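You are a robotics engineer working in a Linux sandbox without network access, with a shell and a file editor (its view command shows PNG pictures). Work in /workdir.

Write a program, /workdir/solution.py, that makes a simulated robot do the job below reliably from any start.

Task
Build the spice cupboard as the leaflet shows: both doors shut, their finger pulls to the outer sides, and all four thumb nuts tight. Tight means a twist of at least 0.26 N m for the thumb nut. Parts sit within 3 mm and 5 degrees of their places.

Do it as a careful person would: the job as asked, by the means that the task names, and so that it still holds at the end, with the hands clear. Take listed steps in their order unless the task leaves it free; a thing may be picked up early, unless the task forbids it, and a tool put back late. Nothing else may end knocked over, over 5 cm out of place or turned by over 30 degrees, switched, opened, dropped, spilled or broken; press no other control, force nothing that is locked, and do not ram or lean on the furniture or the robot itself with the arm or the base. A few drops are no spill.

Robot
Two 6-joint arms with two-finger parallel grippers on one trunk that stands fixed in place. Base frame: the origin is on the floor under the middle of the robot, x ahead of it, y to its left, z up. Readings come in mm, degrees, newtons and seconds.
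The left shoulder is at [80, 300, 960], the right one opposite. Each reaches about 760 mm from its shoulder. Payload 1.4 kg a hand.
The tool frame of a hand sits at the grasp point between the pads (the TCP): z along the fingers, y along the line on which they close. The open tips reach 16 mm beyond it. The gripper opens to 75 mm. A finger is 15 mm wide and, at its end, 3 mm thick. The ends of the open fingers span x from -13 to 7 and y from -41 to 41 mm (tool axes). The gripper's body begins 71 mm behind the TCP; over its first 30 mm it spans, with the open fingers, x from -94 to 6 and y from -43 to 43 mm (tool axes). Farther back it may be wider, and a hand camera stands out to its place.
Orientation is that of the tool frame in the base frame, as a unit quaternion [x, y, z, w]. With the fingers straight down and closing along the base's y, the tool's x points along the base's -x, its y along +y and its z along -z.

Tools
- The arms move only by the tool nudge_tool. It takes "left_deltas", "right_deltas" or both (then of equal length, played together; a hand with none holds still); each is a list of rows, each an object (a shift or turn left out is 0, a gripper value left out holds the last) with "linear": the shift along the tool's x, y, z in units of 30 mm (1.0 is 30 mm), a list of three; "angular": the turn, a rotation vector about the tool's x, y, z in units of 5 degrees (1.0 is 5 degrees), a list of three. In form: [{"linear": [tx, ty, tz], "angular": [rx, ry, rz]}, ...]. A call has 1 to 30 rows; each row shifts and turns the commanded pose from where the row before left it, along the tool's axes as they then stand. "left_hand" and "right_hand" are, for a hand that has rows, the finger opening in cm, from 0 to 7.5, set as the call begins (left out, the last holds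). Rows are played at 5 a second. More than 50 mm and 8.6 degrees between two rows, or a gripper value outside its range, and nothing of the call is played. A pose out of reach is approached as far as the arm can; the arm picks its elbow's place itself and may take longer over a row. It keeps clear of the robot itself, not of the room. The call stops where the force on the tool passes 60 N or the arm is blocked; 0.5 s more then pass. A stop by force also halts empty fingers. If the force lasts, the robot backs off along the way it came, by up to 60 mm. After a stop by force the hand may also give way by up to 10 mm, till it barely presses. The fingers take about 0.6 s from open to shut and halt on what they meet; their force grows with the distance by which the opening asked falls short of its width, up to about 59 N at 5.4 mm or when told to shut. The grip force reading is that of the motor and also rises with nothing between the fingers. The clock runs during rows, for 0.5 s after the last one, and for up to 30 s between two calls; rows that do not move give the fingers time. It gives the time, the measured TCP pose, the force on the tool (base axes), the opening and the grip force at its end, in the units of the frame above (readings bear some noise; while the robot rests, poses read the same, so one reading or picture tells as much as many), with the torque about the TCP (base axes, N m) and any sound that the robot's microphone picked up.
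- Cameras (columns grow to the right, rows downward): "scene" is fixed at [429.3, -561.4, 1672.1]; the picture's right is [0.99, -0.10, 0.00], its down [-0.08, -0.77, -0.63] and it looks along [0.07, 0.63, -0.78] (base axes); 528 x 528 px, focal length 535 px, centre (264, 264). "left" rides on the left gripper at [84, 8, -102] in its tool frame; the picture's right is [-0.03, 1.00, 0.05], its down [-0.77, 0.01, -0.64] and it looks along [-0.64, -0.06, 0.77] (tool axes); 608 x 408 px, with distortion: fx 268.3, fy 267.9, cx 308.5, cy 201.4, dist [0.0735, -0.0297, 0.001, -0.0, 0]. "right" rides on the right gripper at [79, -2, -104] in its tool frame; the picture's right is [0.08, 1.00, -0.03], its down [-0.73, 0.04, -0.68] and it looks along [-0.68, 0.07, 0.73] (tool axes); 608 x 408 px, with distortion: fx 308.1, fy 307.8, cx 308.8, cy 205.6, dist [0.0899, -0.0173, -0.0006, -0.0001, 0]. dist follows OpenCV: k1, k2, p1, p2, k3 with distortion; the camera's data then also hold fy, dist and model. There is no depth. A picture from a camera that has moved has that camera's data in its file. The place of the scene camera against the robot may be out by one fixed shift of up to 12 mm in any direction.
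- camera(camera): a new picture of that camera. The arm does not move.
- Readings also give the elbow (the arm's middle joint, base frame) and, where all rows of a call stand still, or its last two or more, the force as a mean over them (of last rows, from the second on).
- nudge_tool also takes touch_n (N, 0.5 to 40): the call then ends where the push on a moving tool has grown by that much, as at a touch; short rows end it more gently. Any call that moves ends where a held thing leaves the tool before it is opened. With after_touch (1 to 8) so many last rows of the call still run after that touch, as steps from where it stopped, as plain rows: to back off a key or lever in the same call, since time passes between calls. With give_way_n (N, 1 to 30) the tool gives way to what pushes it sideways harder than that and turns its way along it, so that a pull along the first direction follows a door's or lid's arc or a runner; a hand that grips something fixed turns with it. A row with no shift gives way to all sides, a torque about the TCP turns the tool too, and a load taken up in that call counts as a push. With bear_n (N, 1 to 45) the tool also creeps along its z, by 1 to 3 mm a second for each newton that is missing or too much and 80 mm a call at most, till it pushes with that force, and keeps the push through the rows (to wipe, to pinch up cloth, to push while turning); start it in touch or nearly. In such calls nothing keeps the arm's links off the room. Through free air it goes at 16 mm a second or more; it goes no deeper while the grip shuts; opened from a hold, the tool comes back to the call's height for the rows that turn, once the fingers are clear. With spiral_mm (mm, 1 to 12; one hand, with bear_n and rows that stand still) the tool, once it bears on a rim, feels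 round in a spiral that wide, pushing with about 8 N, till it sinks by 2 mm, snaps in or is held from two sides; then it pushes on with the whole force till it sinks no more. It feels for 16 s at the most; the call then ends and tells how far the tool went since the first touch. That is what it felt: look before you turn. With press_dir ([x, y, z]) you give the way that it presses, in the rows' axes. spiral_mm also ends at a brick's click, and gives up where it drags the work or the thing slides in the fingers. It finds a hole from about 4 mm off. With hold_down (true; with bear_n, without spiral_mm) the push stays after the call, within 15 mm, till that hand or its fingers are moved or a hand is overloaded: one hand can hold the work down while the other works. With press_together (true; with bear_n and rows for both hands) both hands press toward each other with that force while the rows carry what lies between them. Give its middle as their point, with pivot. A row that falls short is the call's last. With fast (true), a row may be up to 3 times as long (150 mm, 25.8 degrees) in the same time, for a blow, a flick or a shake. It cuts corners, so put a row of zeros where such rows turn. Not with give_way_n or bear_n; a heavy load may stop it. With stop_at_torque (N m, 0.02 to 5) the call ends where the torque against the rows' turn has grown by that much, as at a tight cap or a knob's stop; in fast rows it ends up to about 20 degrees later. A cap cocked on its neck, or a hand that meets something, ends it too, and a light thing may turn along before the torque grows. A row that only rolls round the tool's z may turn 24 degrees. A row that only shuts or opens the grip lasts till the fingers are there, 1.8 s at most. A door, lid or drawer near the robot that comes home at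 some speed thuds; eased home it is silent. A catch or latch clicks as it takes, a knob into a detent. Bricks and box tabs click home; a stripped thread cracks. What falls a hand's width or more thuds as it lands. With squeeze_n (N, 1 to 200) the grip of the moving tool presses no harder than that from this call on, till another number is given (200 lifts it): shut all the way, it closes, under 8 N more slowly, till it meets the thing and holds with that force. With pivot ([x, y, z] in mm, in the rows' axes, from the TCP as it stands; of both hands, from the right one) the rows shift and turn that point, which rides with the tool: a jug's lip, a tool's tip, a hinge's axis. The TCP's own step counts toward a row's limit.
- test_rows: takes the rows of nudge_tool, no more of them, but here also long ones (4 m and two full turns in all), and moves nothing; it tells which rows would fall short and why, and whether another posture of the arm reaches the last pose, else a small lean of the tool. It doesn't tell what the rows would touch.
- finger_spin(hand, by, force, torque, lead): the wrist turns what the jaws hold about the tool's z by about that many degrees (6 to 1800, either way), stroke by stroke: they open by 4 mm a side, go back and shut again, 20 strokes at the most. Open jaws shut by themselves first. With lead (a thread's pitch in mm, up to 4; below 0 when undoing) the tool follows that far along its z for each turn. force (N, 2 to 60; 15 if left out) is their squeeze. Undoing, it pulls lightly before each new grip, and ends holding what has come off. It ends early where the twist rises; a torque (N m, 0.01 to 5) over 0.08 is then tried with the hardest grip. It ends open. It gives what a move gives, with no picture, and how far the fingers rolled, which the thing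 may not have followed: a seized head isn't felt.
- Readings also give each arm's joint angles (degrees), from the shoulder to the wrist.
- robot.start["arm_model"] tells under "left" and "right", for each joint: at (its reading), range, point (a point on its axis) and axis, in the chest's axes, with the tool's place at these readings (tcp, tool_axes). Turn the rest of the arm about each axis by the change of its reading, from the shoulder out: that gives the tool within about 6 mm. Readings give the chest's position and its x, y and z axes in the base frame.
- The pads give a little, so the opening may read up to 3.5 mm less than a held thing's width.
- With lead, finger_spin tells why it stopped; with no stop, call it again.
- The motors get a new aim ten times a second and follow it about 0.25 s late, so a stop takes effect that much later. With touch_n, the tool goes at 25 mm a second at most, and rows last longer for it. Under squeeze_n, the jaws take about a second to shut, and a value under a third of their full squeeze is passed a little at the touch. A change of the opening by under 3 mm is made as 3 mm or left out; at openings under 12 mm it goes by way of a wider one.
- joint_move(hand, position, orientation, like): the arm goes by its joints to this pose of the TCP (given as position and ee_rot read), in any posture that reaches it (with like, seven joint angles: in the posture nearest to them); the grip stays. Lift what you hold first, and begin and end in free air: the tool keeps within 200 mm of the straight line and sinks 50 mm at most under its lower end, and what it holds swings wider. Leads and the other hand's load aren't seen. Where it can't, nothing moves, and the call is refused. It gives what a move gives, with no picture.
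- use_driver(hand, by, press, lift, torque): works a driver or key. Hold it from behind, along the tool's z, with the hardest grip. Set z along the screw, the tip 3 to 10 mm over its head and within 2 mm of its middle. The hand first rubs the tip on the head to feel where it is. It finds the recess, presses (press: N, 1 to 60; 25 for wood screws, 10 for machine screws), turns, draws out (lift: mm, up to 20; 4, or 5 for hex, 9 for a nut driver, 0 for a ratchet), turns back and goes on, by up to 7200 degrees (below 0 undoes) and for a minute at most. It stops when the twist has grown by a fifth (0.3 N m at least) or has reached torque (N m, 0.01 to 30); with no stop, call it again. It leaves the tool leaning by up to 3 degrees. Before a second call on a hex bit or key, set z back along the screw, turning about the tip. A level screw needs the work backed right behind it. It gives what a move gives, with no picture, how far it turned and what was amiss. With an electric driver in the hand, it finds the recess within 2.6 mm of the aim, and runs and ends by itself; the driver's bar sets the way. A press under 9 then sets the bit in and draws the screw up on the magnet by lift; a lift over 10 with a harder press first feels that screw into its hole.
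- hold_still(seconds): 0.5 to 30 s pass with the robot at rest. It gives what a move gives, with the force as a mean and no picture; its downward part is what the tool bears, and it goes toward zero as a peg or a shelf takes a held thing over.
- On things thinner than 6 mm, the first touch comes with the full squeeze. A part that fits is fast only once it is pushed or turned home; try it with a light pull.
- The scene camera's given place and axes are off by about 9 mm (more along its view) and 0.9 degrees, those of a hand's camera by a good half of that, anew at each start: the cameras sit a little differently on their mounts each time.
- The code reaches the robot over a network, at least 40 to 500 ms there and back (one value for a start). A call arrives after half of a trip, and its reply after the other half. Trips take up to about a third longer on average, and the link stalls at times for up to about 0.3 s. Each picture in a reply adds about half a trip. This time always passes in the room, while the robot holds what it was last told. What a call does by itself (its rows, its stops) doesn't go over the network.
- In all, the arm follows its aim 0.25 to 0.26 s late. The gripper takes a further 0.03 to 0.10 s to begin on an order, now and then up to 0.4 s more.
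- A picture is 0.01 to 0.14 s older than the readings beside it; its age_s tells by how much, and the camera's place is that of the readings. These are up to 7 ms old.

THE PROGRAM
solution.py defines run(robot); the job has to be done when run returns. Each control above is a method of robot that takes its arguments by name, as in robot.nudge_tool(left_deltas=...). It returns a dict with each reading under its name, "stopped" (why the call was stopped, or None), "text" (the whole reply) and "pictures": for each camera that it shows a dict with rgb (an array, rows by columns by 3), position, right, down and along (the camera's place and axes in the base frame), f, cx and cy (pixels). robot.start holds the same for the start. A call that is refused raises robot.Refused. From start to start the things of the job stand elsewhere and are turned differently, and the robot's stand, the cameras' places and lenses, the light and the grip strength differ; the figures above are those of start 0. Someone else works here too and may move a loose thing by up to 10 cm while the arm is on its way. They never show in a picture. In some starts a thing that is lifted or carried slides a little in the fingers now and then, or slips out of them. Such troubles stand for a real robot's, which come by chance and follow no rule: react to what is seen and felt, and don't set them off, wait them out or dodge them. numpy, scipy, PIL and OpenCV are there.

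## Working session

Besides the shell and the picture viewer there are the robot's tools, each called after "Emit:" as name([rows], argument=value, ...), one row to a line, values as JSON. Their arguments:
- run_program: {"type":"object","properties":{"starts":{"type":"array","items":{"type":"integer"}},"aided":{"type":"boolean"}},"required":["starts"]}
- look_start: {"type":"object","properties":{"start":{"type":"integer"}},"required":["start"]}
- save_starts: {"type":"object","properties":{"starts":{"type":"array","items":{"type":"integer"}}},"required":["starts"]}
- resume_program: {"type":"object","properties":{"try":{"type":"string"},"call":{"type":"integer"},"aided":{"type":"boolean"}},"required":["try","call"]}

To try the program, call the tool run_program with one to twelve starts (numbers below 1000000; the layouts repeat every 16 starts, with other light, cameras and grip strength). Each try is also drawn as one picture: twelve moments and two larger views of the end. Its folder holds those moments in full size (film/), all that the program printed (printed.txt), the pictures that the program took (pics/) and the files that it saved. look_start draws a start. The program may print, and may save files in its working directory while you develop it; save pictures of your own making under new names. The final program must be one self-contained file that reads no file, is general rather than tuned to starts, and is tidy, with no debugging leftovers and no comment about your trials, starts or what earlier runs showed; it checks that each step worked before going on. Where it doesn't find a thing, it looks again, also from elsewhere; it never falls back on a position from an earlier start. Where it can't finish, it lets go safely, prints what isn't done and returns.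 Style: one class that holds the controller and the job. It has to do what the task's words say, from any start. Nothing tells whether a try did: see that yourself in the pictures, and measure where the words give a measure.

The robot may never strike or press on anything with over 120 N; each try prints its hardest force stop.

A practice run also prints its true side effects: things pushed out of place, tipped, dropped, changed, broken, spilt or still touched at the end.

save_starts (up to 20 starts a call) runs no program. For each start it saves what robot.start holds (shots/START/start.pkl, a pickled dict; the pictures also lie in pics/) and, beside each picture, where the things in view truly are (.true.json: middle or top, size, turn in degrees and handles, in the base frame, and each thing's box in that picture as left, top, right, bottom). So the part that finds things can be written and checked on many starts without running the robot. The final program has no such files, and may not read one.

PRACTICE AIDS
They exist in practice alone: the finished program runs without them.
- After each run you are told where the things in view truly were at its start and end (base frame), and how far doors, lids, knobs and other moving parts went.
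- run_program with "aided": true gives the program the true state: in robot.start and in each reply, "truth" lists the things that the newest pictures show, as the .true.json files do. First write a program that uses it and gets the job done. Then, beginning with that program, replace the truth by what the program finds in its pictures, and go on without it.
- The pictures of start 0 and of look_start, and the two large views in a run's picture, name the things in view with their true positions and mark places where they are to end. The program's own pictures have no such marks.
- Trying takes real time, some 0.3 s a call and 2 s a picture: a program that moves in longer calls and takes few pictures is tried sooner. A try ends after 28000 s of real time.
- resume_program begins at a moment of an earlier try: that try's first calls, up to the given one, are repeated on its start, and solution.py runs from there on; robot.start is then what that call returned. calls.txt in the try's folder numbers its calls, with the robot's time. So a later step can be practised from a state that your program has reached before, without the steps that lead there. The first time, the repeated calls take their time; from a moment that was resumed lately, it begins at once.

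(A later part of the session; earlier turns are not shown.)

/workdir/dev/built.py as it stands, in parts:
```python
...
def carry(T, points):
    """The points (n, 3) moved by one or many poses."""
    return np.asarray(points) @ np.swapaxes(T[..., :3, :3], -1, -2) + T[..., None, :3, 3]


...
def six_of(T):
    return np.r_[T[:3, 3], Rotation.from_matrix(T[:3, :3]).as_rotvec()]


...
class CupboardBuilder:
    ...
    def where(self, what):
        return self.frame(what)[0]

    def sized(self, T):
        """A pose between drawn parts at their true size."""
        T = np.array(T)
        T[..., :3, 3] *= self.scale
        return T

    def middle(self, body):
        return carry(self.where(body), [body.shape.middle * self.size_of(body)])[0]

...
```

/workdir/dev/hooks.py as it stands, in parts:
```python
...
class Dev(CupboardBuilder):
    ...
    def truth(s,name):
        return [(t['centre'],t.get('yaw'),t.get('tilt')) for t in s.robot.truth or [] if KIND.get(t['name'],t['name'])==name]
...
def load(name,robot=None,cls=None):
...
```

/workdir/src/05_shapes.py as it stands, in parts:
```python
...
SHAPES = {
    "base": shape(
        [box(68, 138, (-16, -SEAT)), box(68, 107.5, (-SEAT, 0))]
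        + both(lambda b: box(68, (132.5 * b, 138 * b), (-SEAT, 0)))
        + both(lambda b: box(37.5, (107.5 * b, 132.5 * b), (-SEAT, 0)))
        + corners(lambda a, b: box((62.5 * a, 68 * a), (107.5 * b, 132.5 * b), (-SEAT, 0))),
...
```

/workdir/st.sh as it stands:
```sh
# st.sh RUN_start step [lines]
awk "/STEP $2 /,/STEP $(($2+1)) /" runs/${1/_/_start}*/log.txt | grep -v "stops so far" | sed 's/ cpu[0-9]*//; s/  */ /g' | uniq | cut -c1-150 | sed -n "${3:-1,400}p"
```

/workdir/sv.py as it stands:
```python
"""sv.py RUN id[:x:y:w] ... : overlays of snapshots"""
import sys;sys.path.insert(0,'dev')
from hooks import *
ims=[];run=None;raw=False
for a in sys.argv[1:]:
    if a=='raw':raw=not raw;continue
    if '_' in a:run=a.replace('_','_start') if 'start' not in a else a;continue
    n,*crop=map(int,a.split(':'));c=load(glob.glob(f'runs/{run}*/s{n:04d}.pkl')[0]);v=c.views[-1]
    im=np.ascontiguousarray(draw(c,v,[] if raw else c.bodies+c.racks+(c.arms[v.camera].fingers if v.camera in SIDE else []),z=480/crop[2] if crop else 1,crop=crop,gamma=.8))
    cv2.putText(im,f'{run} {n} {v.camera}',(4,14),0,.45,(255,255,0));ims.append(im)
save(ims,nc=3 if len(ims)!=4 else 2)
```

View /workdir/v/a.png

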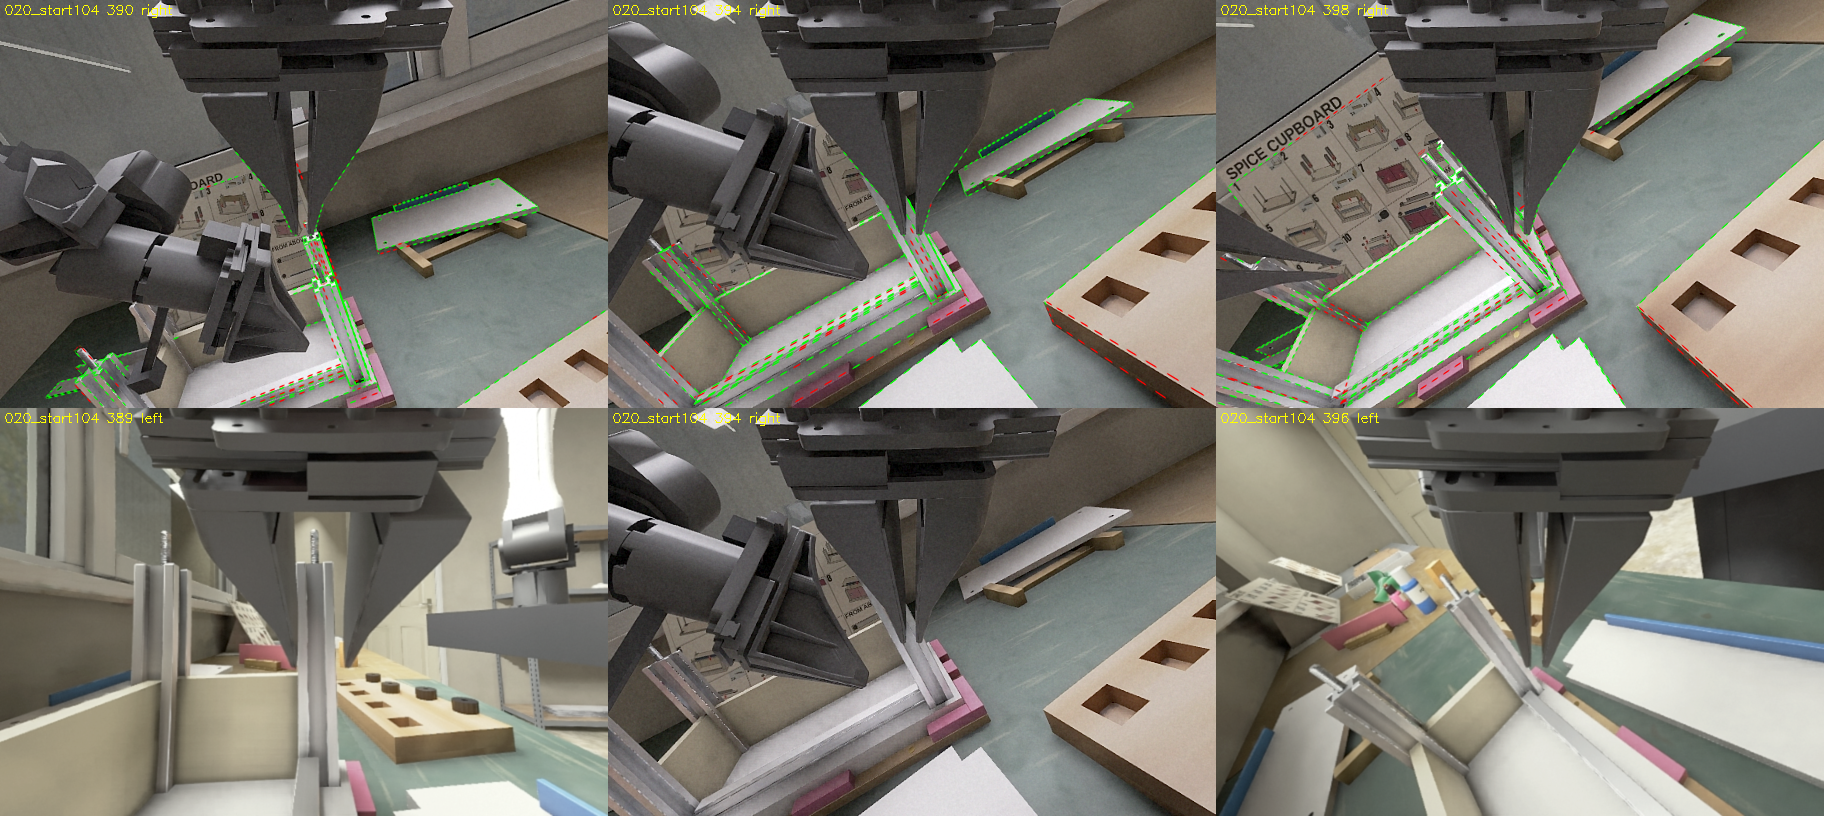

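```bash
cd /workdir && python - <<'E'
import sys;sys.path.insert(0,'dev')
from hooks import *
for n in (308,316,325,331,358,369,381,383,389,394):
    c=load(glob.glob(f'runs/020_start104/s{n:04d}.pkl')[0]);print(n,c.truth('track'))
print(c.scale,carry(c.where(c.base)@c.sized(STEPS[7][1]),[SHAPES['track'].middle*c.scale]))
E
python sv.py raw 020_104 389:330:340:130 394:220:340:160 398:270:320:160 383 369 381; grep -n '"track"' -A4 src/05_shapes.py | head -30; grep -n '"post"' -A6 src/05_shapes.py | head -30
```

```text
308 [([615.0, 299.0, 732.0], -92.0, 0)]
316 [([485.0, 6.0, 940.0], -102.0, 1)]
325 [([490.0, 3.0, 890.0], -103.0, 2)]
331 [([485.0, 2.0, 926.0], -103.0, 1)]
358 [([484.0, 3.0, 886.0], -102.0, 1)]
369 [([485.0, 3.0, 886.0], -101.0, 1)]
381 [([484.0, -2.0, 887.0], -102.0, 0)]
383 [([483.0, -2.0, 871.0], -102.0, 1)]
389 [([492.0, -2.0, 758.0], -102.0, 90)]
394 [([492.0, -2.0, 758.0], -102.0, 90)]
0.9396162304480095 [[483.52  -1.39 756.27]]
125:    "track": shape([box(5.1, 112.5, (0, SHEET)), box(0.6, 107.5, (SHEET, 11))]
126-                   + both(lambda a: box((5.8 * a, 8.3 * a), 107.5, (0, 12))), bulk=[box(8.3, 107.5, (0, 12))]),
127-    "shelf": shape([box(37.5, 125.3, (0, BOARD)), box((37.5, 55), 107.7, (0, BOARD)),
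128-                    box((-37.5, -32.5), 100, (BOARD, 25.7))], colour=("blue", (-35, 90, 23))),
129-    "door": shape([box(2, 58.75, (0, DOOR))], rings=corners(lambda a, b: ((2 * a, 36, 65), 10.55 + 1.85 * b, 0)),
--
150:SYMMETRY = {"post": 4, "long plank": 2, "short plank": 2, "track": 2, "long rack": 2, "nut": 24}
151-
152-
153-def filled_rack(kind):
154-    """One model of a rack with all that stands in it."""
--
216:LIES = {"track": 1, "rail": 1, "plank rack": 1, "long rack": 1, "top": -1, "nut": -1, "post rack": -1}
217-RACK_PLAY = {"post": (0.7, 0.7, 0.4, 0.5, 0.5, 2), "door": (0.7, 3, 0.4, 0.2, 2, 1),
218-             "short plank": (0.7, 4, 0.4, 0.2, 0.7, 0.7), "long plank": (0.7, 4, 0.4, 0.2, 0.7, 0.7)}
121:    "post": shape([box(7, 7, (0, POST))] + corners(lambda a, b: box((5.7 * a, 12 * a), (5.7 * b, 12 * b), (0, POST))),
122-                  rings=[((0, 0, POST), 3.5), ((0, 0, 0), 3.5)], bulk=[box(12, 12, (0, POST))]),
123-    "long plank": shape([box(5, 112.5, (0, PLANK))]),
124-    "short plank": shape([box(5, 42.5, (0, PLANK))]),
125-    "track": shape([box(5.1, 112.5, (0, SHEET)), box(0.6, 107.5, (SHEET, 11))]
126-                   + both(lambda a: box((5.8 * a, 8.3 * a), 107.5, (0, 12))), bulk=[box(8.3, 107.5, (0, 12))]),
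127-    "shelf": shape([box(37.5, 125.3, (0, BOARD)), box((37.5, 55), 107.7, (0, BOARD)),
--
147:    "post rack": [("post", shift(32.3, y, RACK_FLOOR)) for y in (-87, -29, 29, 87)],
148-}
149-# How many turns about the upright leave a thing the same.
150:SYMMETRY = {"post": 4, "long plank": 2, "short plank": 2, "track": 2, "long rack": 2, "nut": 24}
151-
152-
153-def filled_rack(kind):
154-    """One model of a rack with all that stands in it."""
155-    edges, solids = [SHAPES[kind].edges], [SHAPES[kind].solids]
156-    for part, T in SLOTS[kind]:
--
212:              for kind in ("post", "long plank", "short plank")}}
213-SURVEY_SPOTS = {"left": [(0, 0), (0, 0), (0, 60), (-150, 60), (-130, 330), (-50, 450), (110, 430), (110, 270)],
214-                "right": [(0, 0), (0, 0), (0, -60), (-150, -30), (-110, -300), (60, -370), (60, -250)]}
215-SEARCH_SPOTS = [(-170, 0), (60, 330), (-130, -330), (-150, 330), (110, -350), (230, 330), (0, 0)]
216-LIES = {"track": 1, "rail": 1, "plank rack": 1, "long rack": 1, "top": -1, "nut": -1, "post rack": -1}
217:RACK_PLAY = {"post": (0.7, 0.7, 0.4, 0.5, 0.5, 2), "door": (0.7, 3, 0.4, 0.2, 2, 1),
218-             "short plank": (0.7, 4, 0.4, 0.2, 0.7, 0.7), "long plank": (0.7, 4, 0.4, 0.2, 0.7, 0.7)}
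```

View /workdir/v/a.png

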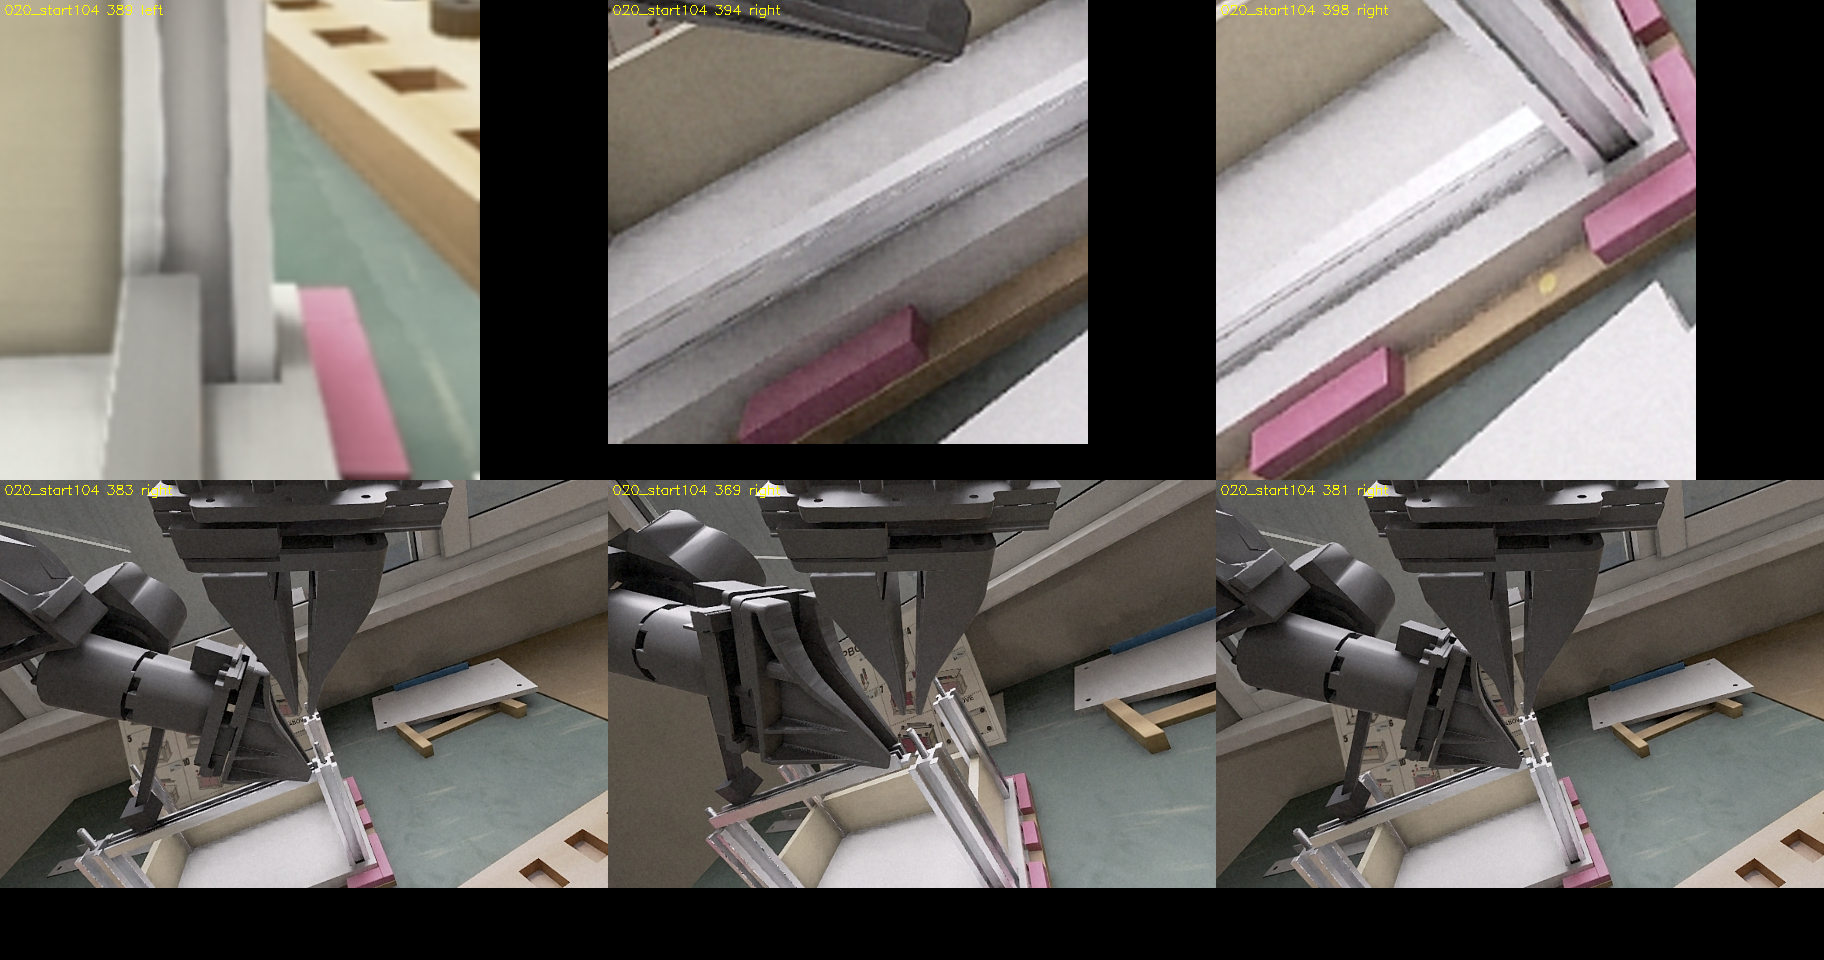

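```bash
cd /workdir && sh st.sh 020_97 0 | grep -v "settle\|watch" | head -52; python sm.py 018_65 019_81 | cut -c1-200
```

```text
[39 65s] STEP 0 post
[39 65s] PLAN post left 6.501024858755052 46 0.0
[41 102s] WIDER 0.50 0.47
[41 102s] look left post 0.93/295 0.50/4315 0.77/896
[45 114s] WIDER 0.48 0.54
[45 114s] look left post 0.95/294 0.48/3991 0.54/911
[49 125s] WIDER 0.50 0.53
[49 125s] look left post 0.88/294 0.50/3168 0.56/1155
[51 131s] gripped 24.6 25.04015654475019 [ 0.73 -0. -0.52 0. -0. -0. ]
[52 133s] WAY left inf 0.0 0.0 3.3821779936944067
[55 139s] look right post 0.98/221 0.82/3576 0.81/1374
[55 139s] PASS 82 3.3821779936944067 2.54933351083704
[57 144s] look right post 1.00/241 0.79/3305 0.94/724
[59 148s] look right post 0.89/241 0.80/3082 0.96/824
[61 153s] look right post 0.93/241 0.84/2057 * 0.82/1045
[62 155s] gripped 24.6 25.04015654475019 [ 0.14 -0. -0.5 0. -0.01 0. ]
[64 159s] WAY right inf 0.0 0.0 1.1080223158863691
[68 169s] WIDER 0.56 0.74
[68 169s] look left post 1.00/266 0.74/959 0.75/996
[68 169s] PASS 48 1.1080223158863691 1.3425255105187495
[70 173s] look left post 1.00/294 0.00/0X 0.86/761
[72 178s] look left post 0.96/294 0.00/0X * 0.81/1091
[74 182s] look left post 0.98/294 0.00/0X * 0.77/1051
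[76 188s] gripped 24.6 25.04015654475019 [-0.14 0. -0.23 -0. 0. -0. ]
[78 192s] WAY left 0.4608322944962008 0.0 0.0 3.3821779936944067
[80 195s] look left 0.00/0X
[82 202s] look right post 0.97/221 0.81/4057 0.92/870
[84 206s] look right post 0.89/222 0.88/414 * 0.88/692
[86 211s] look right post 1.00/222 0.67/3560 1.00/883
[90 222s] look left 0.00/0X
[92 227s] look right post 1.00/222 0.87/696 0.88/942
[92 227s] REPORT hover post [ -0.26 -0.05 175.82 0.06 -0.05 -0.21] F [1.8, -1.4, -0.9] open 24.6
[94 232s] look right post 0.97/222 0.87/685 0.91/874
[94 232s] REPORT ENTRY 0 3.5 post [ 4.6 -1.56 168.54 -0.46 -1.33 -0.02] F [0.7, 0.5, -1.2] open 24.6
[97 237s] look left 0.00/0X
[98 237s] look right post 1.00/222 0.85/701 0.88/963
[102 252s] REPORT hover post [ -0.64 -0.27 173.92 0.14 0.09 0.03] F [2.5, 0.0, 1.5] open 24.6
[104 256s] look right post 1.00/222 0.88/684 0.95/905
[104 256s] REPORT ENTRY 1 3.8 post [ 2.14 -1.9 168.29 -0.28 -0.81 -0.41] F [-1.7, 0.5, -3.2] open 24.6
[107 261s] look left 0.00/0X
[109 267s] look right post 0.90/221 0.71/3066 0.95/1287
[113 282s] REPORT hover post [ 0.46 0.94 173.4 0.21 0.22 0.01] F [0.6, 0.2, -1.4] open 24.6
[115 286s] look right post 0.90/221 0.67/3040 0.98/1329
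[115 286s] REPORT ENTRY 2 3.7 post [ 1.49 -2.16 168.33 -0.26 -0.67 -0.26] F [-5.9, 2.8, -4.1] open 24.6
[118 291s] look left 0.00/0X
[119 291s] look right post 0.92/221 0.70/3061 0.98/1316
[123 306s] REPORT hover post [ -1.28 -0.69 174.3 -0.08 0.14 -0.09] F [1.4, -1.2, -0.5] open 24.6
[125 310s] look right post 0.92/221 0.67/3072 0.96/1267
[125 310s] REPORT ENTRY 3 3.8 post [ -1.39 -1.02 168.24 0.03 -0.47 -0.38] F [-0.7, 0.0, -1.0] open 24.6
[128 315s] look left 0.00/0X
[130 322s] look right post 0.95/221 0.80/1388 0.96/779
[130 322s] REPORT hover post [ 0.72 -2.14 175.8 0.07 -0.06 -0.14] F [-0.6, 0.2, -2.5] open 24.6
018_start65 | 0pos@39 l e6 m0.4 | 1pos@72 r e6 m0.5 | 2pos@109 r e2 e4 m1.4 | 3pos@169 r e8 m0.3 | 4lon@199 l > > e8 m0.6 | 5sho@265 l > > e5 m1.4 | 6sho@330 l e7 m1.0 | 7tra@363 l+6 e2 e6 m7.0 | 8she
019_start81 | 0pos@39 l e11 m0.1 | 1pos@77 r e5 m0.1 | 2pos@108 r e10 m0.3 | 3pos@143 r e8 m0.2 | 4lon@172 l > e7 m0.1 | 5sho@224 l > e7 m0.4 | 6sho@272 l <slid 6> e12 m0.6 | 7tra@309 l {309 track is 
   RuntimeError: the door is out of reach END [710 1547s cpu173]
```

```bash
cd /workdir && grep -n "locate\|scale" runs/020_start97/log.txt | head -30 | cut -c1-120
```

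```text
30:[39 65s cpu9] locate full plank rack 0.51/0.89 [352. 363.   0.]
31:[39 65s cpu9] locate full plank rack 0.37/0.51 [349. 319.   0.]
32:[39 65s cpu12] locate full long rack 0.44/0.76 [502. 361.   0.]
33:[39 65s cpu13] locate full long rack 0.42/0.61 [493. 332.   1.]
34:[39 65s cpu15] locate full post rack 0.68/0.83 [ 441. -303.    1.]
35:[39 65s cpu16] locate full post rack 0.60/0.76 [ 427. -362.    1.]
36:[39 65s cpu20] locate shelf 0.83/0.86 [341.   7.  -0.]
37:[39 65s cpu20] locate shelf 0.67/0.62 [343. -12.  -1.]
45:[39 65s cpu26] locate leaflet 0.59/0.72 [673. -11.   2.]
46:[39 65s cpu26] locate leaflet 0.52/0.86 [669.  -8.   3.]
47:[39 65s cpu30] locate top 1.00/0.85 [ 610. -417.   19.]
48:[39 65s cpu30] locate top 0.69/0.62 [ 598. -443.   20.]
49:[39 65s cpu33] locate rail 0.81/0.71 [636. 346.  -1.]
50:[39 65s cpu33] locate rail 0.61/0.52 [606. 348.   0.]
51:[39 65s cpu37] locate track 0.69/0.60 [594. 369.   0.]
52:[39 65s cpu37] locate track 0.60/0.63 [592. 335.   0.]
53:[39 65s cpu38] locate nut 0.93/0.62 [ 431. -266.   23.]
54:[39 65s cpu38] locate nut 0.92/0.66 [ 401. -335.   23.]
55:[39 65s cpu40] locate nut 0.92/0.63 [ 431. -266.   23.]
56:[39 65s cpu40] locate nut 0.89/0.67 [ 374. -379.   23.]
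57:[39 65s cpu41] locate nut 0.93/0.63 [ 431. -266.   23.]
58:[39 65s cpu41] locate nut 0.81/0.67 [ 432. -196.   23.]
59:[39 65s cpu42] locate nut 0.82/0.68 [ 432. -196.   23.]
60:[39 65s cpu42] locate nut 0.47/0.28 [ 420. -185.   23.]
309:[305 712s cpu75] locate post 0.54/0.61 [599. 149.  13.]
310:[305 712s cpu75] locate post 0.52/0.60 [583. 149.  13.]
317:[311 720s cpu77] locate post 0.39/0.39 [ 406. -139.   17.]
318:[311 720s cpu77] locate post 0.32/0.27 [412.  47.  11.]
324:[317 730s cpu78] locate post 0.47/0.44 [618. 192.  14.]
325:[317 730s cpu78] locate post 0.40/0.39 [396. 532.  12.]
```

```bash
cd /workdir && head -30 runs/020_start97/log.txt | cut -c1-100; grep -n "PLAN post" runs/019_start81*/log.txt runs/018_start65*/log.txt runs/020_start97/log.txt| cut -c1-120; python - <<'E'
import sys;sys.path.insert(0,'dev')
from hooks import *
for r in ('019_start81','020_start97'):
    c=load(sorted(glob.glob(f'runs/{r}*/c00*.pkl'))[0])
    print(c.scale,six_of(c.where(c.base))/[1,1,1,DEG,DEG,DEG],[carry(c.where(c.base)@c.sized(s[1]),[SHAPES['post'].middle*c.scale])[0].round(1) for s in STEPS[:4]])
    for b in c.bodies+c.racks:print('  ',b.kind,c.middle(b).round(),end=';')
    print()
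for n in (86,92,94,104,109,115):
    c=load(glob.glob(f'runs/020_start97/s{n:04d}.pkl')[0]);print(n,c.truth('post')[:2],c.middle(c.arms['left'].load),six_of(c.where(c.base))/[1,1,1,DEG,DEG,DEG])
E
python sv.py 020_97 41 82 86 94 109 115
```

```text
[1 0s cpu1] look left  0.95/335
[3 2s cpu1] look right  1.00/273
[6 8s cpu1] look left  0.94/267
[8 11s cpu2] look left  0.97/267 0.69/2157
[10 13s cpu2] look left  1.00/267 0.74/1350
[12 18s cpu2] look left  0.76/268 0.74/1665
[14 22s cpu2] look left  0.96/267 0.75/1721
[16 27s cpu2] WIDER 0.51 0.53
[16 27s cpu2] look left  0.97/268 0.51/480
[18 29s cpu2] look left  0.98/268 0.00/0X
[20 35s cpu3] look left  0.64/268 0.00/0X
[22 37s cpu3] look left  0.68/268 0.00/0X
[25 44s cpu3] look right  1.00/222 0.83/1793
[27 47s cpu3] look right  1.00/222 0.88/1041
[29 49s cpu3] look right  1.00/222 0.80/1220
[31 52s cpu3] look right  0.95/222 0.95/899
[33 56s cpu3] look right  0.95/222 0.00/0X
[35 58s cpu4] look right  0.97/222 0.86/20
[37 61s cpu4] look right  0.91/222 0.80/129
[39 65s cpu4] look scene  0.91/520
[39 65s cpu4] WIDER 0.55 0.55
[39 65s cpu4] WIDER 0.54 0.62
[39 65s cpu4] WIDER 0.48 0.63
[39 65s cpu4] WIDER 0.42 0.72
[39 65s cpu4] WIDER 0.51 0.72
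[39 65s cpu5] WIDER 0.26 0.63
[39 65s cpu5] WIDER 0.59 0.59
[39 65s cpu5] WIDER 0.53 0.57
[39 65s cpu5] WIDER 0.56 0.56
[39 65s cpu9] locate full plank rack 0.51/0.89 [352. 363.   0.]
runs/019_start81/log.txt:45:[39 51s cpu44] PLAN post left 4.153597899520755 47 0.0
runs/019_start81/log.txt:77:[77 171s cpu49] PLAN post right 1.2803370428130036 49 0.0
runs/019_start81/log.txt:109:[108 237s cpu53] PLAN post right 1.470946547424867 61 0.0
runs/019_start81/log.txt:139:[143 319s cpu57] PLAN post right 0.5660806097907921 6 0.0
runs/018_start65/log.txt:45:[39 52s cpu38] PLAN post left 3.263425316910588 45 0.0
runs/018_start65/log.txt:83:[72 154s cpu42] PLAN post right 1.253743621475651 47 0.0
runs/018_start65/log.txt:121:[109 242s cpu45] PLAN post right 1.507953778635689 59 0.0
runs/018_start65/log.txt:169:[169 411s cpu50] PLAN post right 0.6049097014670044 48 0.0
runs/020_start97/log.txt:63:[39 65s cpu44] PLAN post left 6.501024858755052 46 0.0
runs/020_start97/log.txt:356:[351 798s cpu84] PLAN post right 7.693759653269742 48 0.0
runs/020_start97/log.txt:409:[413 955s cpu92] PLAN post right 1.1646897299833152 49 0.0
runs/020_start97/log.txt:441:[446 1040s cpu97] PLAN post right 1.6629276598632352 61 0.0
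runs/020_start97/log.txt:611:[631 1383s cpu128] PLAN post left inf 0 0.0
1.0522798893362089 [517.45   5.55 751.75  -0.12  -0.02  -2.84] [array([576.2, 129.2, 820.2]), array([ 563.7, -123. ,  820.7]), array([471.1, 134.4, 820.2]), array([ 458.6, -117.8,  820.7])]
   base [517.   6. 823.];   short plank [348. 252. 763.];   short plank [352. 296. 763.];   short plank [356. 340. 763.];   short plank [359. 384. 763.];   door [364. 432. 799.];   door [368. 476. 799.];   long plank [528. 350. 763.];   long plank [483. 363. 763.];   post [ 450. -402.  803.];   post [ 466. -343.  803.];   post [ 481. -283.  803.];   post [ 496. -224.  803.];   shelf [334.   3. 738.];   top [ 611. -420.  758.];   rail [642. 341. 738.];   track [601. 339. 731.];   nut [ 433. -196.  754.];   nut [ 431. -267.  754.];   nut [ 401. -336.  754.];   nut [ 372. -380.  754.];   plank rack [358. 363. 735.];   long rack [506. 355. 735.];   post rack [ 440. -305.  737.];   leaflet [744. -12. 847.];
1.043339856031258 [514.34   4.11 753.92   0.04   0.15  -2.42] [array([571.9, 126.9, 822. ]), array([ 561.4, -123.2,  821.8]), array([467.7, 131.3, 822.3]), array([ 457.1, -118.8,  822.1])]
   base [515.   4. 825.];   short plank [345. 255. 764.];   short plank [349. 299. 764.];   short plank [352. 343. 765.];   short plank [355. 387. 765.];   door [359. 434. 801.];   door [363. 477. 801.];   long plank [523. 353. 764.];   long plank [479. 366. 764.];   post [ 451. -401.  805.];   post [ 466. -342.  805.];   post [ 485. -282.  802.];   post [ 496. -224.  805.];   shelf [333.   1. 741.];   top [ 611. -417.  759.];   rail [636. 346. 740.];   track [594. 369. 733.];   nut [ 401. -335.  756.];   nut [ 374. -379.  756.];   nut [ 431. -266.  756.];   nut [ 432. -196.  756.];   plank rack [352. 364. 738.];   long rack [502.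 361. 738.];   post rack [ 441. -303.  739.];   leaflet [752. -11. 846.];
86 [([566.0, 124.0, 1016.0], 87.0, 1), ([465.0, -342.0, 803.0], 76.0, 0)] [ 564.89  123.46 1016.8 ] [514.07   4.64 754.28   0.06   0.13  -2.36]
92 [([572.0, 126.0, 998.0], 87.0, 0), ([465.0, -342.0, 803.0], 76.0, 0)] [571.61 127.21 998.16] [514.08   4.67 754.21   0.06   0.14  -2.36]
94 [([575.0, 126.0, 991.0], 87.0, 2), ([465.0, -342.0, 803.0], 76.0, 0)] [574.83 126.23 990.81] [514.09   4.68 754.18   0.06   0.14  -2.36]
104 [([573.0, 124.0, 991.0], 87.0, 1), ([465.0, -342.0, 803.0], 76.0, 0)] [573.02 125.76 990.55] [514.09   4.7  754.16   0.06   0.14  -2.36]
109 [([572.0, 129.0, 997.0], 87.0, 0), ([465.0, -342.0, 803.0], 76.0, 0)] [571.8  129.33 996.27] [514.02   4.66 754.33   0.06   0.14  -2.37]
115 [([573.0, 124.0, 991.0], 87.0, 1), ([465.0, -342.0, 803.0], 76.0, 0)] [572.43 125.47 990.75] [514.01   4.67 754.34   0.05   0.14  -2.38]
```

View /workdir/v/a.png

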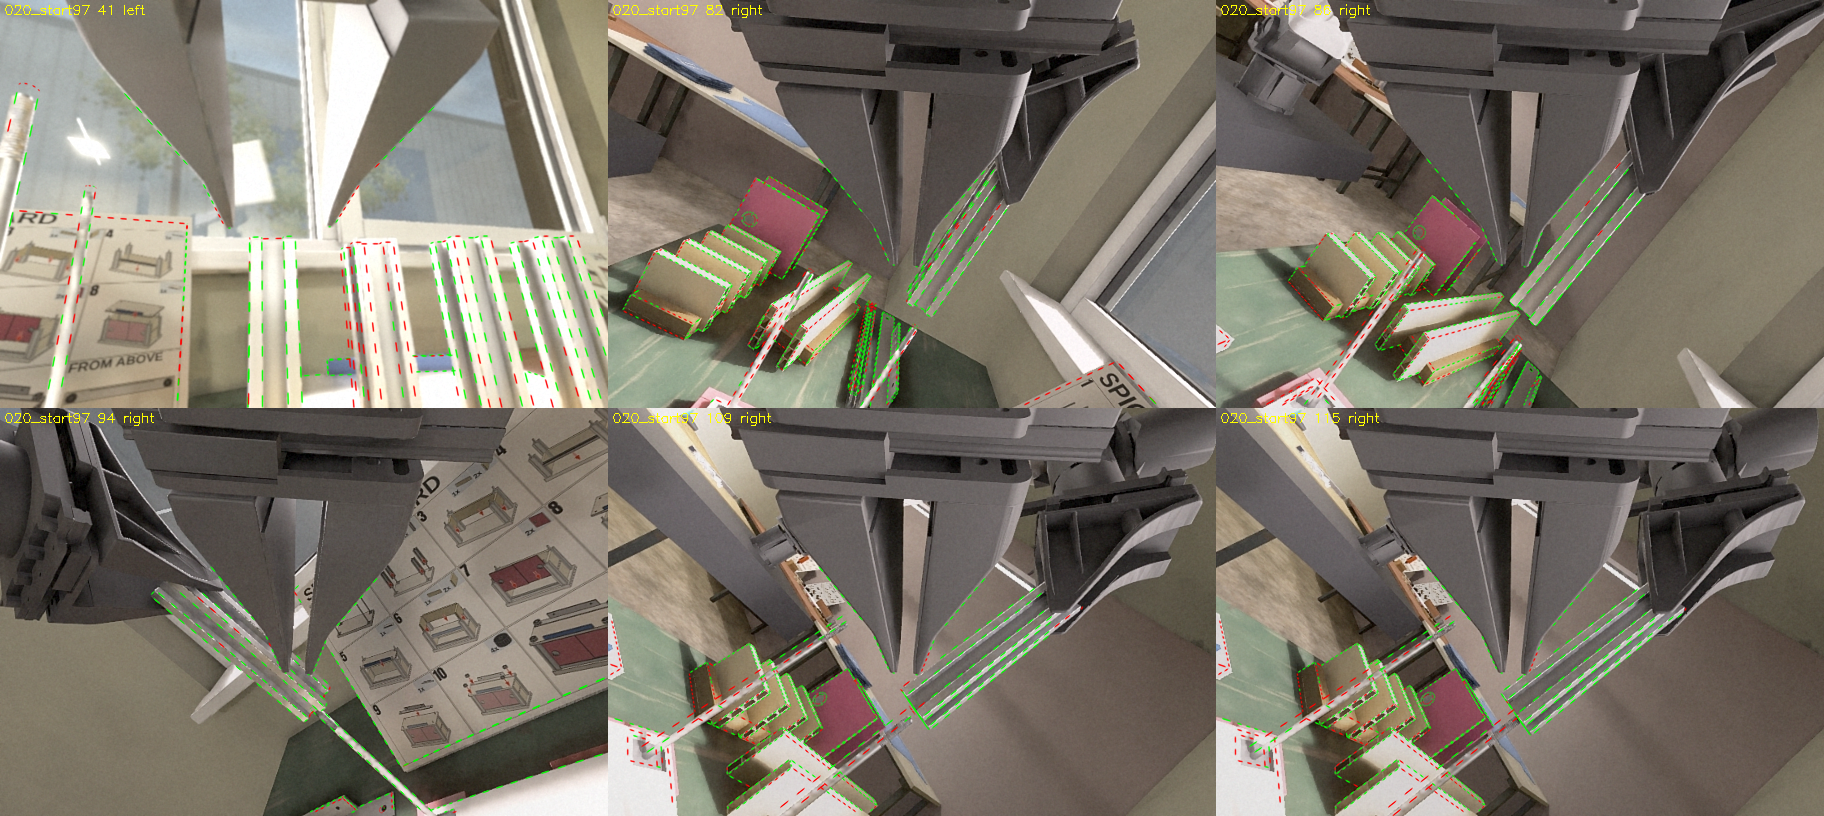

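```bash
cd /workdir && sed -n 95,250p src/20_vision.py; grep -n "def " src/25_find.py; cat t34.py dev/replay.py
```

```text
        pose = self.camera_frame(view)[0]
        eye = pose[:3, 3]
        points = np.concatenate([self.edge_points(body, body.shape.edges, eye)[0] for body in bodies])
        counts = [len(body.shape.edges) for body in bodies]
        radius = np.abs(np.concatenate([body.shape.edges[:, 7:] for body in bodies]))
        probes = points + unit(eye - points) * 3 * radius.clip(0, 3)
        seen = self.project(view, pose, points)[1]
        test = seen & np.repeat([len(body.shape.solids) > 0 for body in bodies], counts)
        if test.any():
            seen[test] = ~self.hidden(eye, probes[test], self.screens(view))
        shown = []
        for body, first, count in zip(bodies, np.cumsum([0] + counts), counts):
            which = np.flatnonzero(seen[first:first + count])
            if len(which) and body.kind in SLABS:
                for side in (GRAZING, -GRAZING):
                    aside = self.where(body)[:3, 0] * side * np.linalg.norm(probes[first] - eye)
                    which = which[~self.hidden(eye + aside, probes[first + which], self.solids(body) + (0, 0, 0, 0.05))]
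            shown += [(body, which)] * (len(which) >= 4)
        return shown

    def outline(self, view, shown):
        """Where the shown edge pieces should be in the picture, and how the unknowns move them."""
        pose, camera_twists = self.camera_frame(view)
        columns = []
        for number, (body, which) in enumerate(shown):
            rows = body.shape.edges[which]
            T, J = self.frame(body)
            points, along = self.edge_points(body, rows, pose[:3, 3])
            probed = self.project(view, pose, points[:, None] + np.r_[np.zeros((1, 3)), 0.1 * np.eye(3)])[0]
            G = np.swapaxes(probed[:, 1:] - probed[:, :1], 1, 2) * 10
            A = (np.concatenate([G, np.cross(points[:, None], G)], -1).reshape(-1, 6) @ (J - camera_twists))
            if view.pose is None:
                A[:, self.size] = (G @ (rows[:, :3] @ T[:3, :3].T)[..., None]).ravel() * body.shape.scaled
            span = (G @ along[..., None])[..., 0] * rows[:, 6:7]
            noise = np.hypot(0.3, 0.25 * np.linalg.norm(G[:, 0], axis=1) * body.shape.scaled)
            columns.append((probed[:, 0], span, noise, A.reshape(len(rows), 2, -1), body.shape.labels[which] + 1000 * number))
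        pixels, span, noise, A, label = (np.concatenate(c) for c in zip(*columns))
        length = 2 * np.linalg.norm(span, axis=1)
        return Record(view=view, pixels=pixels, span=span, normal=unit(span)[:, ::-1] * (-1, 1), A=A, length=length,
                      noise=noise, share=length / (12 + np.bincount(label, length)[label] / 4))

    @staticmethod
    def direction_bins(span):
        return np.round(np.arctan2(span[..., 1], span[..., 0]) * DIRECTIONS / np.pi).astype(int) % DIRECTIONS

    def search(self, outlines):
        """Within what the filter allows, the change of the unknowns that lays the outlines on edges."""
        share, A, pixels, span = (np.concatenate([getattr(e, name) for e in outlines])
                                  for name in ("share", "A", "pixels", "span"))
        pick = np.sort(self.rng.choice(len(share), min(len(share), 220), replace=False, p=share / share.sum()))
        ends = np.searchsorted(pick, np.cumsum([0] + [len(e.length) for e in outlines]))
        A = A[pick].reshape(-1, len(self.x))
        used = np.flatnonzero(np.abs(A).max(0) > 1e-9)
        values, vectors = np.linalg.eigh(self.P[np.ix_(used, used)])
        U, S, _ = np.linalg.svd(A[:, used] @ (vectors * np.sqrt(values.clip(0))), full_matrices=False)
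        reach = S / np.sqrt(len(pick))
        n = min(6, int((reach > 0.3).sum()))
        if reach[0] < 0.7:
            return np.zeros(len(self.x))
        modes, reach = (U[:, :n] * S[:n]).T.astype(np.float32), reach[:n]
        bins = self.direction_bins(span[pick])
        weight = np.maximum(share[pick], share.sum() / 220 * (len(share) > 220)).astype(np.float32)
        rest = (pixels[pick] + 0.5).astype(np.float32)

        def score(z, tolerance):
            at = ((z.astype(np.float32) @ modes).reshape(len(z), -1, 2) + rest).astype(np.int32)
            near = np.maximum(0, 1 - np.arange(256, dtype=np.float32) / (10 * tolerance))
            total = 0
            for e, a, b in zip(outlines, ends, ends[1:]):
                high, wide = e.view.rgb.shape[:2]
                cells = (bins[a:b] * high + at[:, a:b, 1].clip(0, high - 1)) * wide + at[:, a:b, 0].clip(0, wide - 1)
                total = total + near[e.view.distance.ravel()[cells]] @ weight[a:b]
            return total / weight.sum() - 0.003 * (z ** 2).sum(1)

        count = int(np.clip(np.prod(1 + reach / 1.5) * 60, 150, 6000))
        z = np.r_[np.zeros((1, n)), self.rng.normal(0, 1.4, (count, n))]
        tolerance = np.clip(reach[0] / 2.5, 2.0, 9.0)
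        for keep in (24, 16, 10, 6, 4, 3, 2, 1)[0 if reach[0] > 4 else 3:]:
            ranked = z[np.argsort(-score(z, tolerance))[:400]]
            best = []
            while len(ranked) and len(best) < keep:
                best.append(ranked[0])
                ranked = ranked[np.linalg.norm((ranked - ranked[0]) * reach, axis=1) > tolerance]
            step = np.minimum(0.35 * tolerance / reach, 0.7)
            z = np.r_[best, np.repeat(best, 100, 0) + self.rng.normal(0, 1, (100 * len(best), n)) * step
                      * self.rng.uniform(0.2, 1, (100 * len(best), 1))]
            tolerance = max(2.0, tolerance * 0.72)
        z = z[score(z, tolerance).argmax()]
        return self.P @ (A.T @ (U[:, :n] @ (z / S[:n])))

    @staticmethod
    def measure(view, edges, window):
        """Across each edge piece: how far the picture's edge lies, how clear it is, and its bright side."""
        steps = np.arange(-5, 5.01, 0.5)
        at = (edges.pixels[:, None, None] + edges.normal[:, None, None] * steps[:, None, None]
              + edges.span[:, None, None] * np.linspace(-0.75, 0.75, 5)[:, None])
        at = at.reshape(len(at), -1, 2).astype(np.float32)
        profile = cv2.remap(view.rgb.astype(np.float32), at, None, cv2.INTER_CUBIC, borderMode=cv2.BORDER_REPLICATE)
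        profile = profile.reshape(len(at), len(steps), 5, 3).mean(2)
        slope = (profile[:, 3:] - profile[:, :-3]) / 1.5
        steps = steps[3:] - 0.75
        strength = np.sqrt((slope ** 2).mean(-1))
        left, middle, right = strength[:, :-2], strength[:, 1:-1], strength[:, 2:]
        peak = (middle >= left) & (middle > right) & (middle > 1.2 + 1.2 * view.grain)
        peak &= middle > 0.2 * strength.max(1, keepdims=True)
        merit = peak * np.sqrt(middle) * np.exp(-0.5 * (steps[1:-1] / window) ** 2)
        k = (np.arange(len(at)), merit.argmax(1))
        offset = steps[1:-1][k[1]] + 0.25 * (right[k] - left[k]) / np.maximum(2 * middle[k] - left[k] - right[k], 1e-6)
        clarity = peak[k] * middle[k] / (middle[k] + 3 + 2 * view.grain)
        return np.where(peak[k], offset, 9.0), clarity, np.tanh(slope[:, 1:-1][k].mean(-1) / 25)

    def narrowed(self, H, weight):
        """The Kalman gain of these measurements, as a function, and the doubt that they leave."""
        used = np.flatnonzero(np.abs(H).max(0) > 1e-9)
        H = H[:, used]
        information = H.T @ (H * weight[:, None])
        K = self.P[:, used] @ np.linalg.inv(np.eye(len(used)) + information @ self.P[np.ix_(used, used)])
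        P = self.P - K @ information @ self.P[used]
        return lambda offset: K @ (H.T @ (weight * offset)), (P + P.T) / 2

    def refine(self, sights, start):
        """An iterated Kalman update from this first guess; nothing is committed."""
        prior = self.x
        self.x = prior + start
        for window in (1.8, 1.2, 0.9, 0.8):
            outlines = [self.outline(*sight) for sight in sights]
            for e in outlines:
                offset, clarity, bright = self.measure(e.view, e, window)
                glare = self.glare[e.view.camera]
                e.H = (e.normal[:, None] @ e.A)[:, 0]
                e.H[:, glare] = -bright * (e.view.pose is None)
                e.offset = offset + bright * self.x[glare]
                e.weight = e.share * clarity * np.maximum(0, 1 - (e.offset / (2 * window)) ** 2) ** 2 / e.noise ** 2
            H, offset, weight, length, share = (np.concatenate([getattr(e, name) for e in outlines])
                                                for name in ("H", "offset", "weight", "length", "share"))
            gain, P = self.narrowed(H, weight)
            self.x = prior + gain(offset + H @ (self.x - prior))
        x, self.x = self.x, prior
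        met = np.abs(offset) < 0.8
        return Record(x=x, P=P, outlines=outlines, extent=length.sum(), quality=length @ met / length.sum(), support=share @ (met - 0.4))

    def match(self, views, bodies):
        """Fits these bodies together to the pictures."""
        prior, start = self.x, np.zeros(len(self.x))
        for first in (True, False):
            self.x = prior + start
            sights = [(view, shown) for view in views if (shown := self.visible(view, bodies))]
            self.x = prior
            if not sights:
                return Record(quality=0.0, extent=0.0, support=0.0)
            if first:
                start = self.search([self.outline(*sight) for sight in sights])
            if not start.any():
                break
        return self.refine(sights, start)

3:    def fixed(self, views):
7:    def level_map(self, views, grid, height, tolerance, colour=None):
37:    def guesses(self, kind, views, rest, area, yaws, tolerance=3.0):
71:    def erase(self, views, bodies):
83:    def overlaps(self, body, pose):
90:    def locate(self, body, views, guesses, spreads, tries=5):
107:    def take_in(self, kind, views, guesses, spreads, tries=4):
125:    def area(self, kind):
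131:    def discover(self, kind, views, area=None):
153:    def find_leaflet(self):
163:    def accept(self, fit):
169:    def follow(self, views, part):
186:    def match_widely(self, views, bodies, index, spreads):
197:    def register(self, view, focus=None):
209:    def look(self, camera, focus=None):
218:    def recalibrate(self):
233:    def viewpoints(self, hand, target, distance, slopes):
243:    def look_over(self, hand, target, distance=370.0, focus=None):
254:    def look_from(self, hand, postures, costs, focus):
259:    def offset_terms(self, part, points):
264:    def watch(self, hand, part, points):
271:        def doubt_left(q):
286:    def unsure(self, part, points):
290:    def size_up(self, hand, part, points, within):
301:    def park(self, hand, insist=True):
307:    def find_base(self):
330:    def survey(self):
358:    def look_around(self, spot):
365:    def search_for(self, kind, near=None):
374:    def refind(self, part):
"""survey replay vs truth; saves worlds v/w{n}.pkl"""
import sys;sys.path.insert(0,'dev')
from replay import *
TR=pickle.load(open('v/truths.pkl','rb'))
RUNS={0:'011_start48',1:'011_start49',2:'010_start50',3:'016_start51',4:'010_start52',5:'011_start53',6:'016_start54',7:'010_start55',8:'017_start56',9:'017_start57',10:'017_start58',11:'017_start59',12:'016_start60',13:'016_start61',14:'017_start62',15:'017_start63'}
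def check(c,n):
    o=[]
    for t in TR[n]:
        k=KIND.get(t['name'])
        if not k:continue
        d=[c.middle(b)-t['centre'] for b in c.bodies if b.kind==k]
        d=min(d,key=np.linalg.norm) if d else None
        if d is None:o.append(k+':none')
        elif np.linalg.norm(d)>3:o.append(k[:5]+str(d.round().astype(int).tolist()).replace(' ',''))
    return o+['nuts %d'%sum(b.kind=='nut' for b in c.bodies),'racks %d'%len(c.racks)]
if __name__=='__main__':
  for n in map(int,sys.argv[1:]):
    t=time.process_time()
    try:c=plain(resurvey(RUNS[n]))
    except Exception as e:print(n,'FAIL',repr(e));continue
    c.dump(f'v/w{n}.pkl',26);print(n,'%.0fs'%(time.process_time()-t),*check(c,n),flush=True)
from hooks import *
import json,io
def raw(f):
    class U(pickle.Unpickler):
        def persistent_load(_,k):return k
    return U(io.BytesIO(zlib.decompress(open(f,'rb').read()))).load()
def pic(f):return dict(json.load(open(f[:-3]+'json')),rgb=cv2.imread(f)[...,::-1])
def shots(run):
    for f in sorted(glob.glob(f'/workdir/runs/{run}/s*.pkl')):
        d=raw(f);v=d['views'][-1];G=v.given;yield d['n'],d['reply'],v.camera,dict(rgb=cv2.imdecode(v.rgb,1),f=v.focal[0],fy=v.focal[1],cx=v.centre[0]+.5,cy=v.centre[1]+.5,dist=v.lens,position=G[:3,3],right=G[:3,0],down=G[:3,1],along=G[:3,2]),d['truth']
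def resurvey(run,quiet=True):
    S=shots(run);st=dict(raw(f'/workdir/runs/{run}/s0001.pkl')['reply'],pictures={h:pic(f'/workdir/runs/{run}/pics/000_{h}.png') for h in SIDE})
    R=Record(start=st,Refused=KeyError);c=Dev(Link(R));c.dump=lambda *a:0
    if quiet:c.say=lambda *a:0
    def look(cam=None,focus=None):
        n,r,cam,p,t=next(S);c.read(r);R.camera=lambda camera:dict(pictures={cam:p},truth=t);c.robot.n=n-1;return Dev.look(c,cam,focus)
    c.look=look;c.travel=c.park=lambda *a:0;c.look_over=lambda h,*a,**k:look();c.survey();return c
def plain(c):
    for k in('look','travel','park','look_over','say','dump'):vars(c).pop(k,None)
    return c
```

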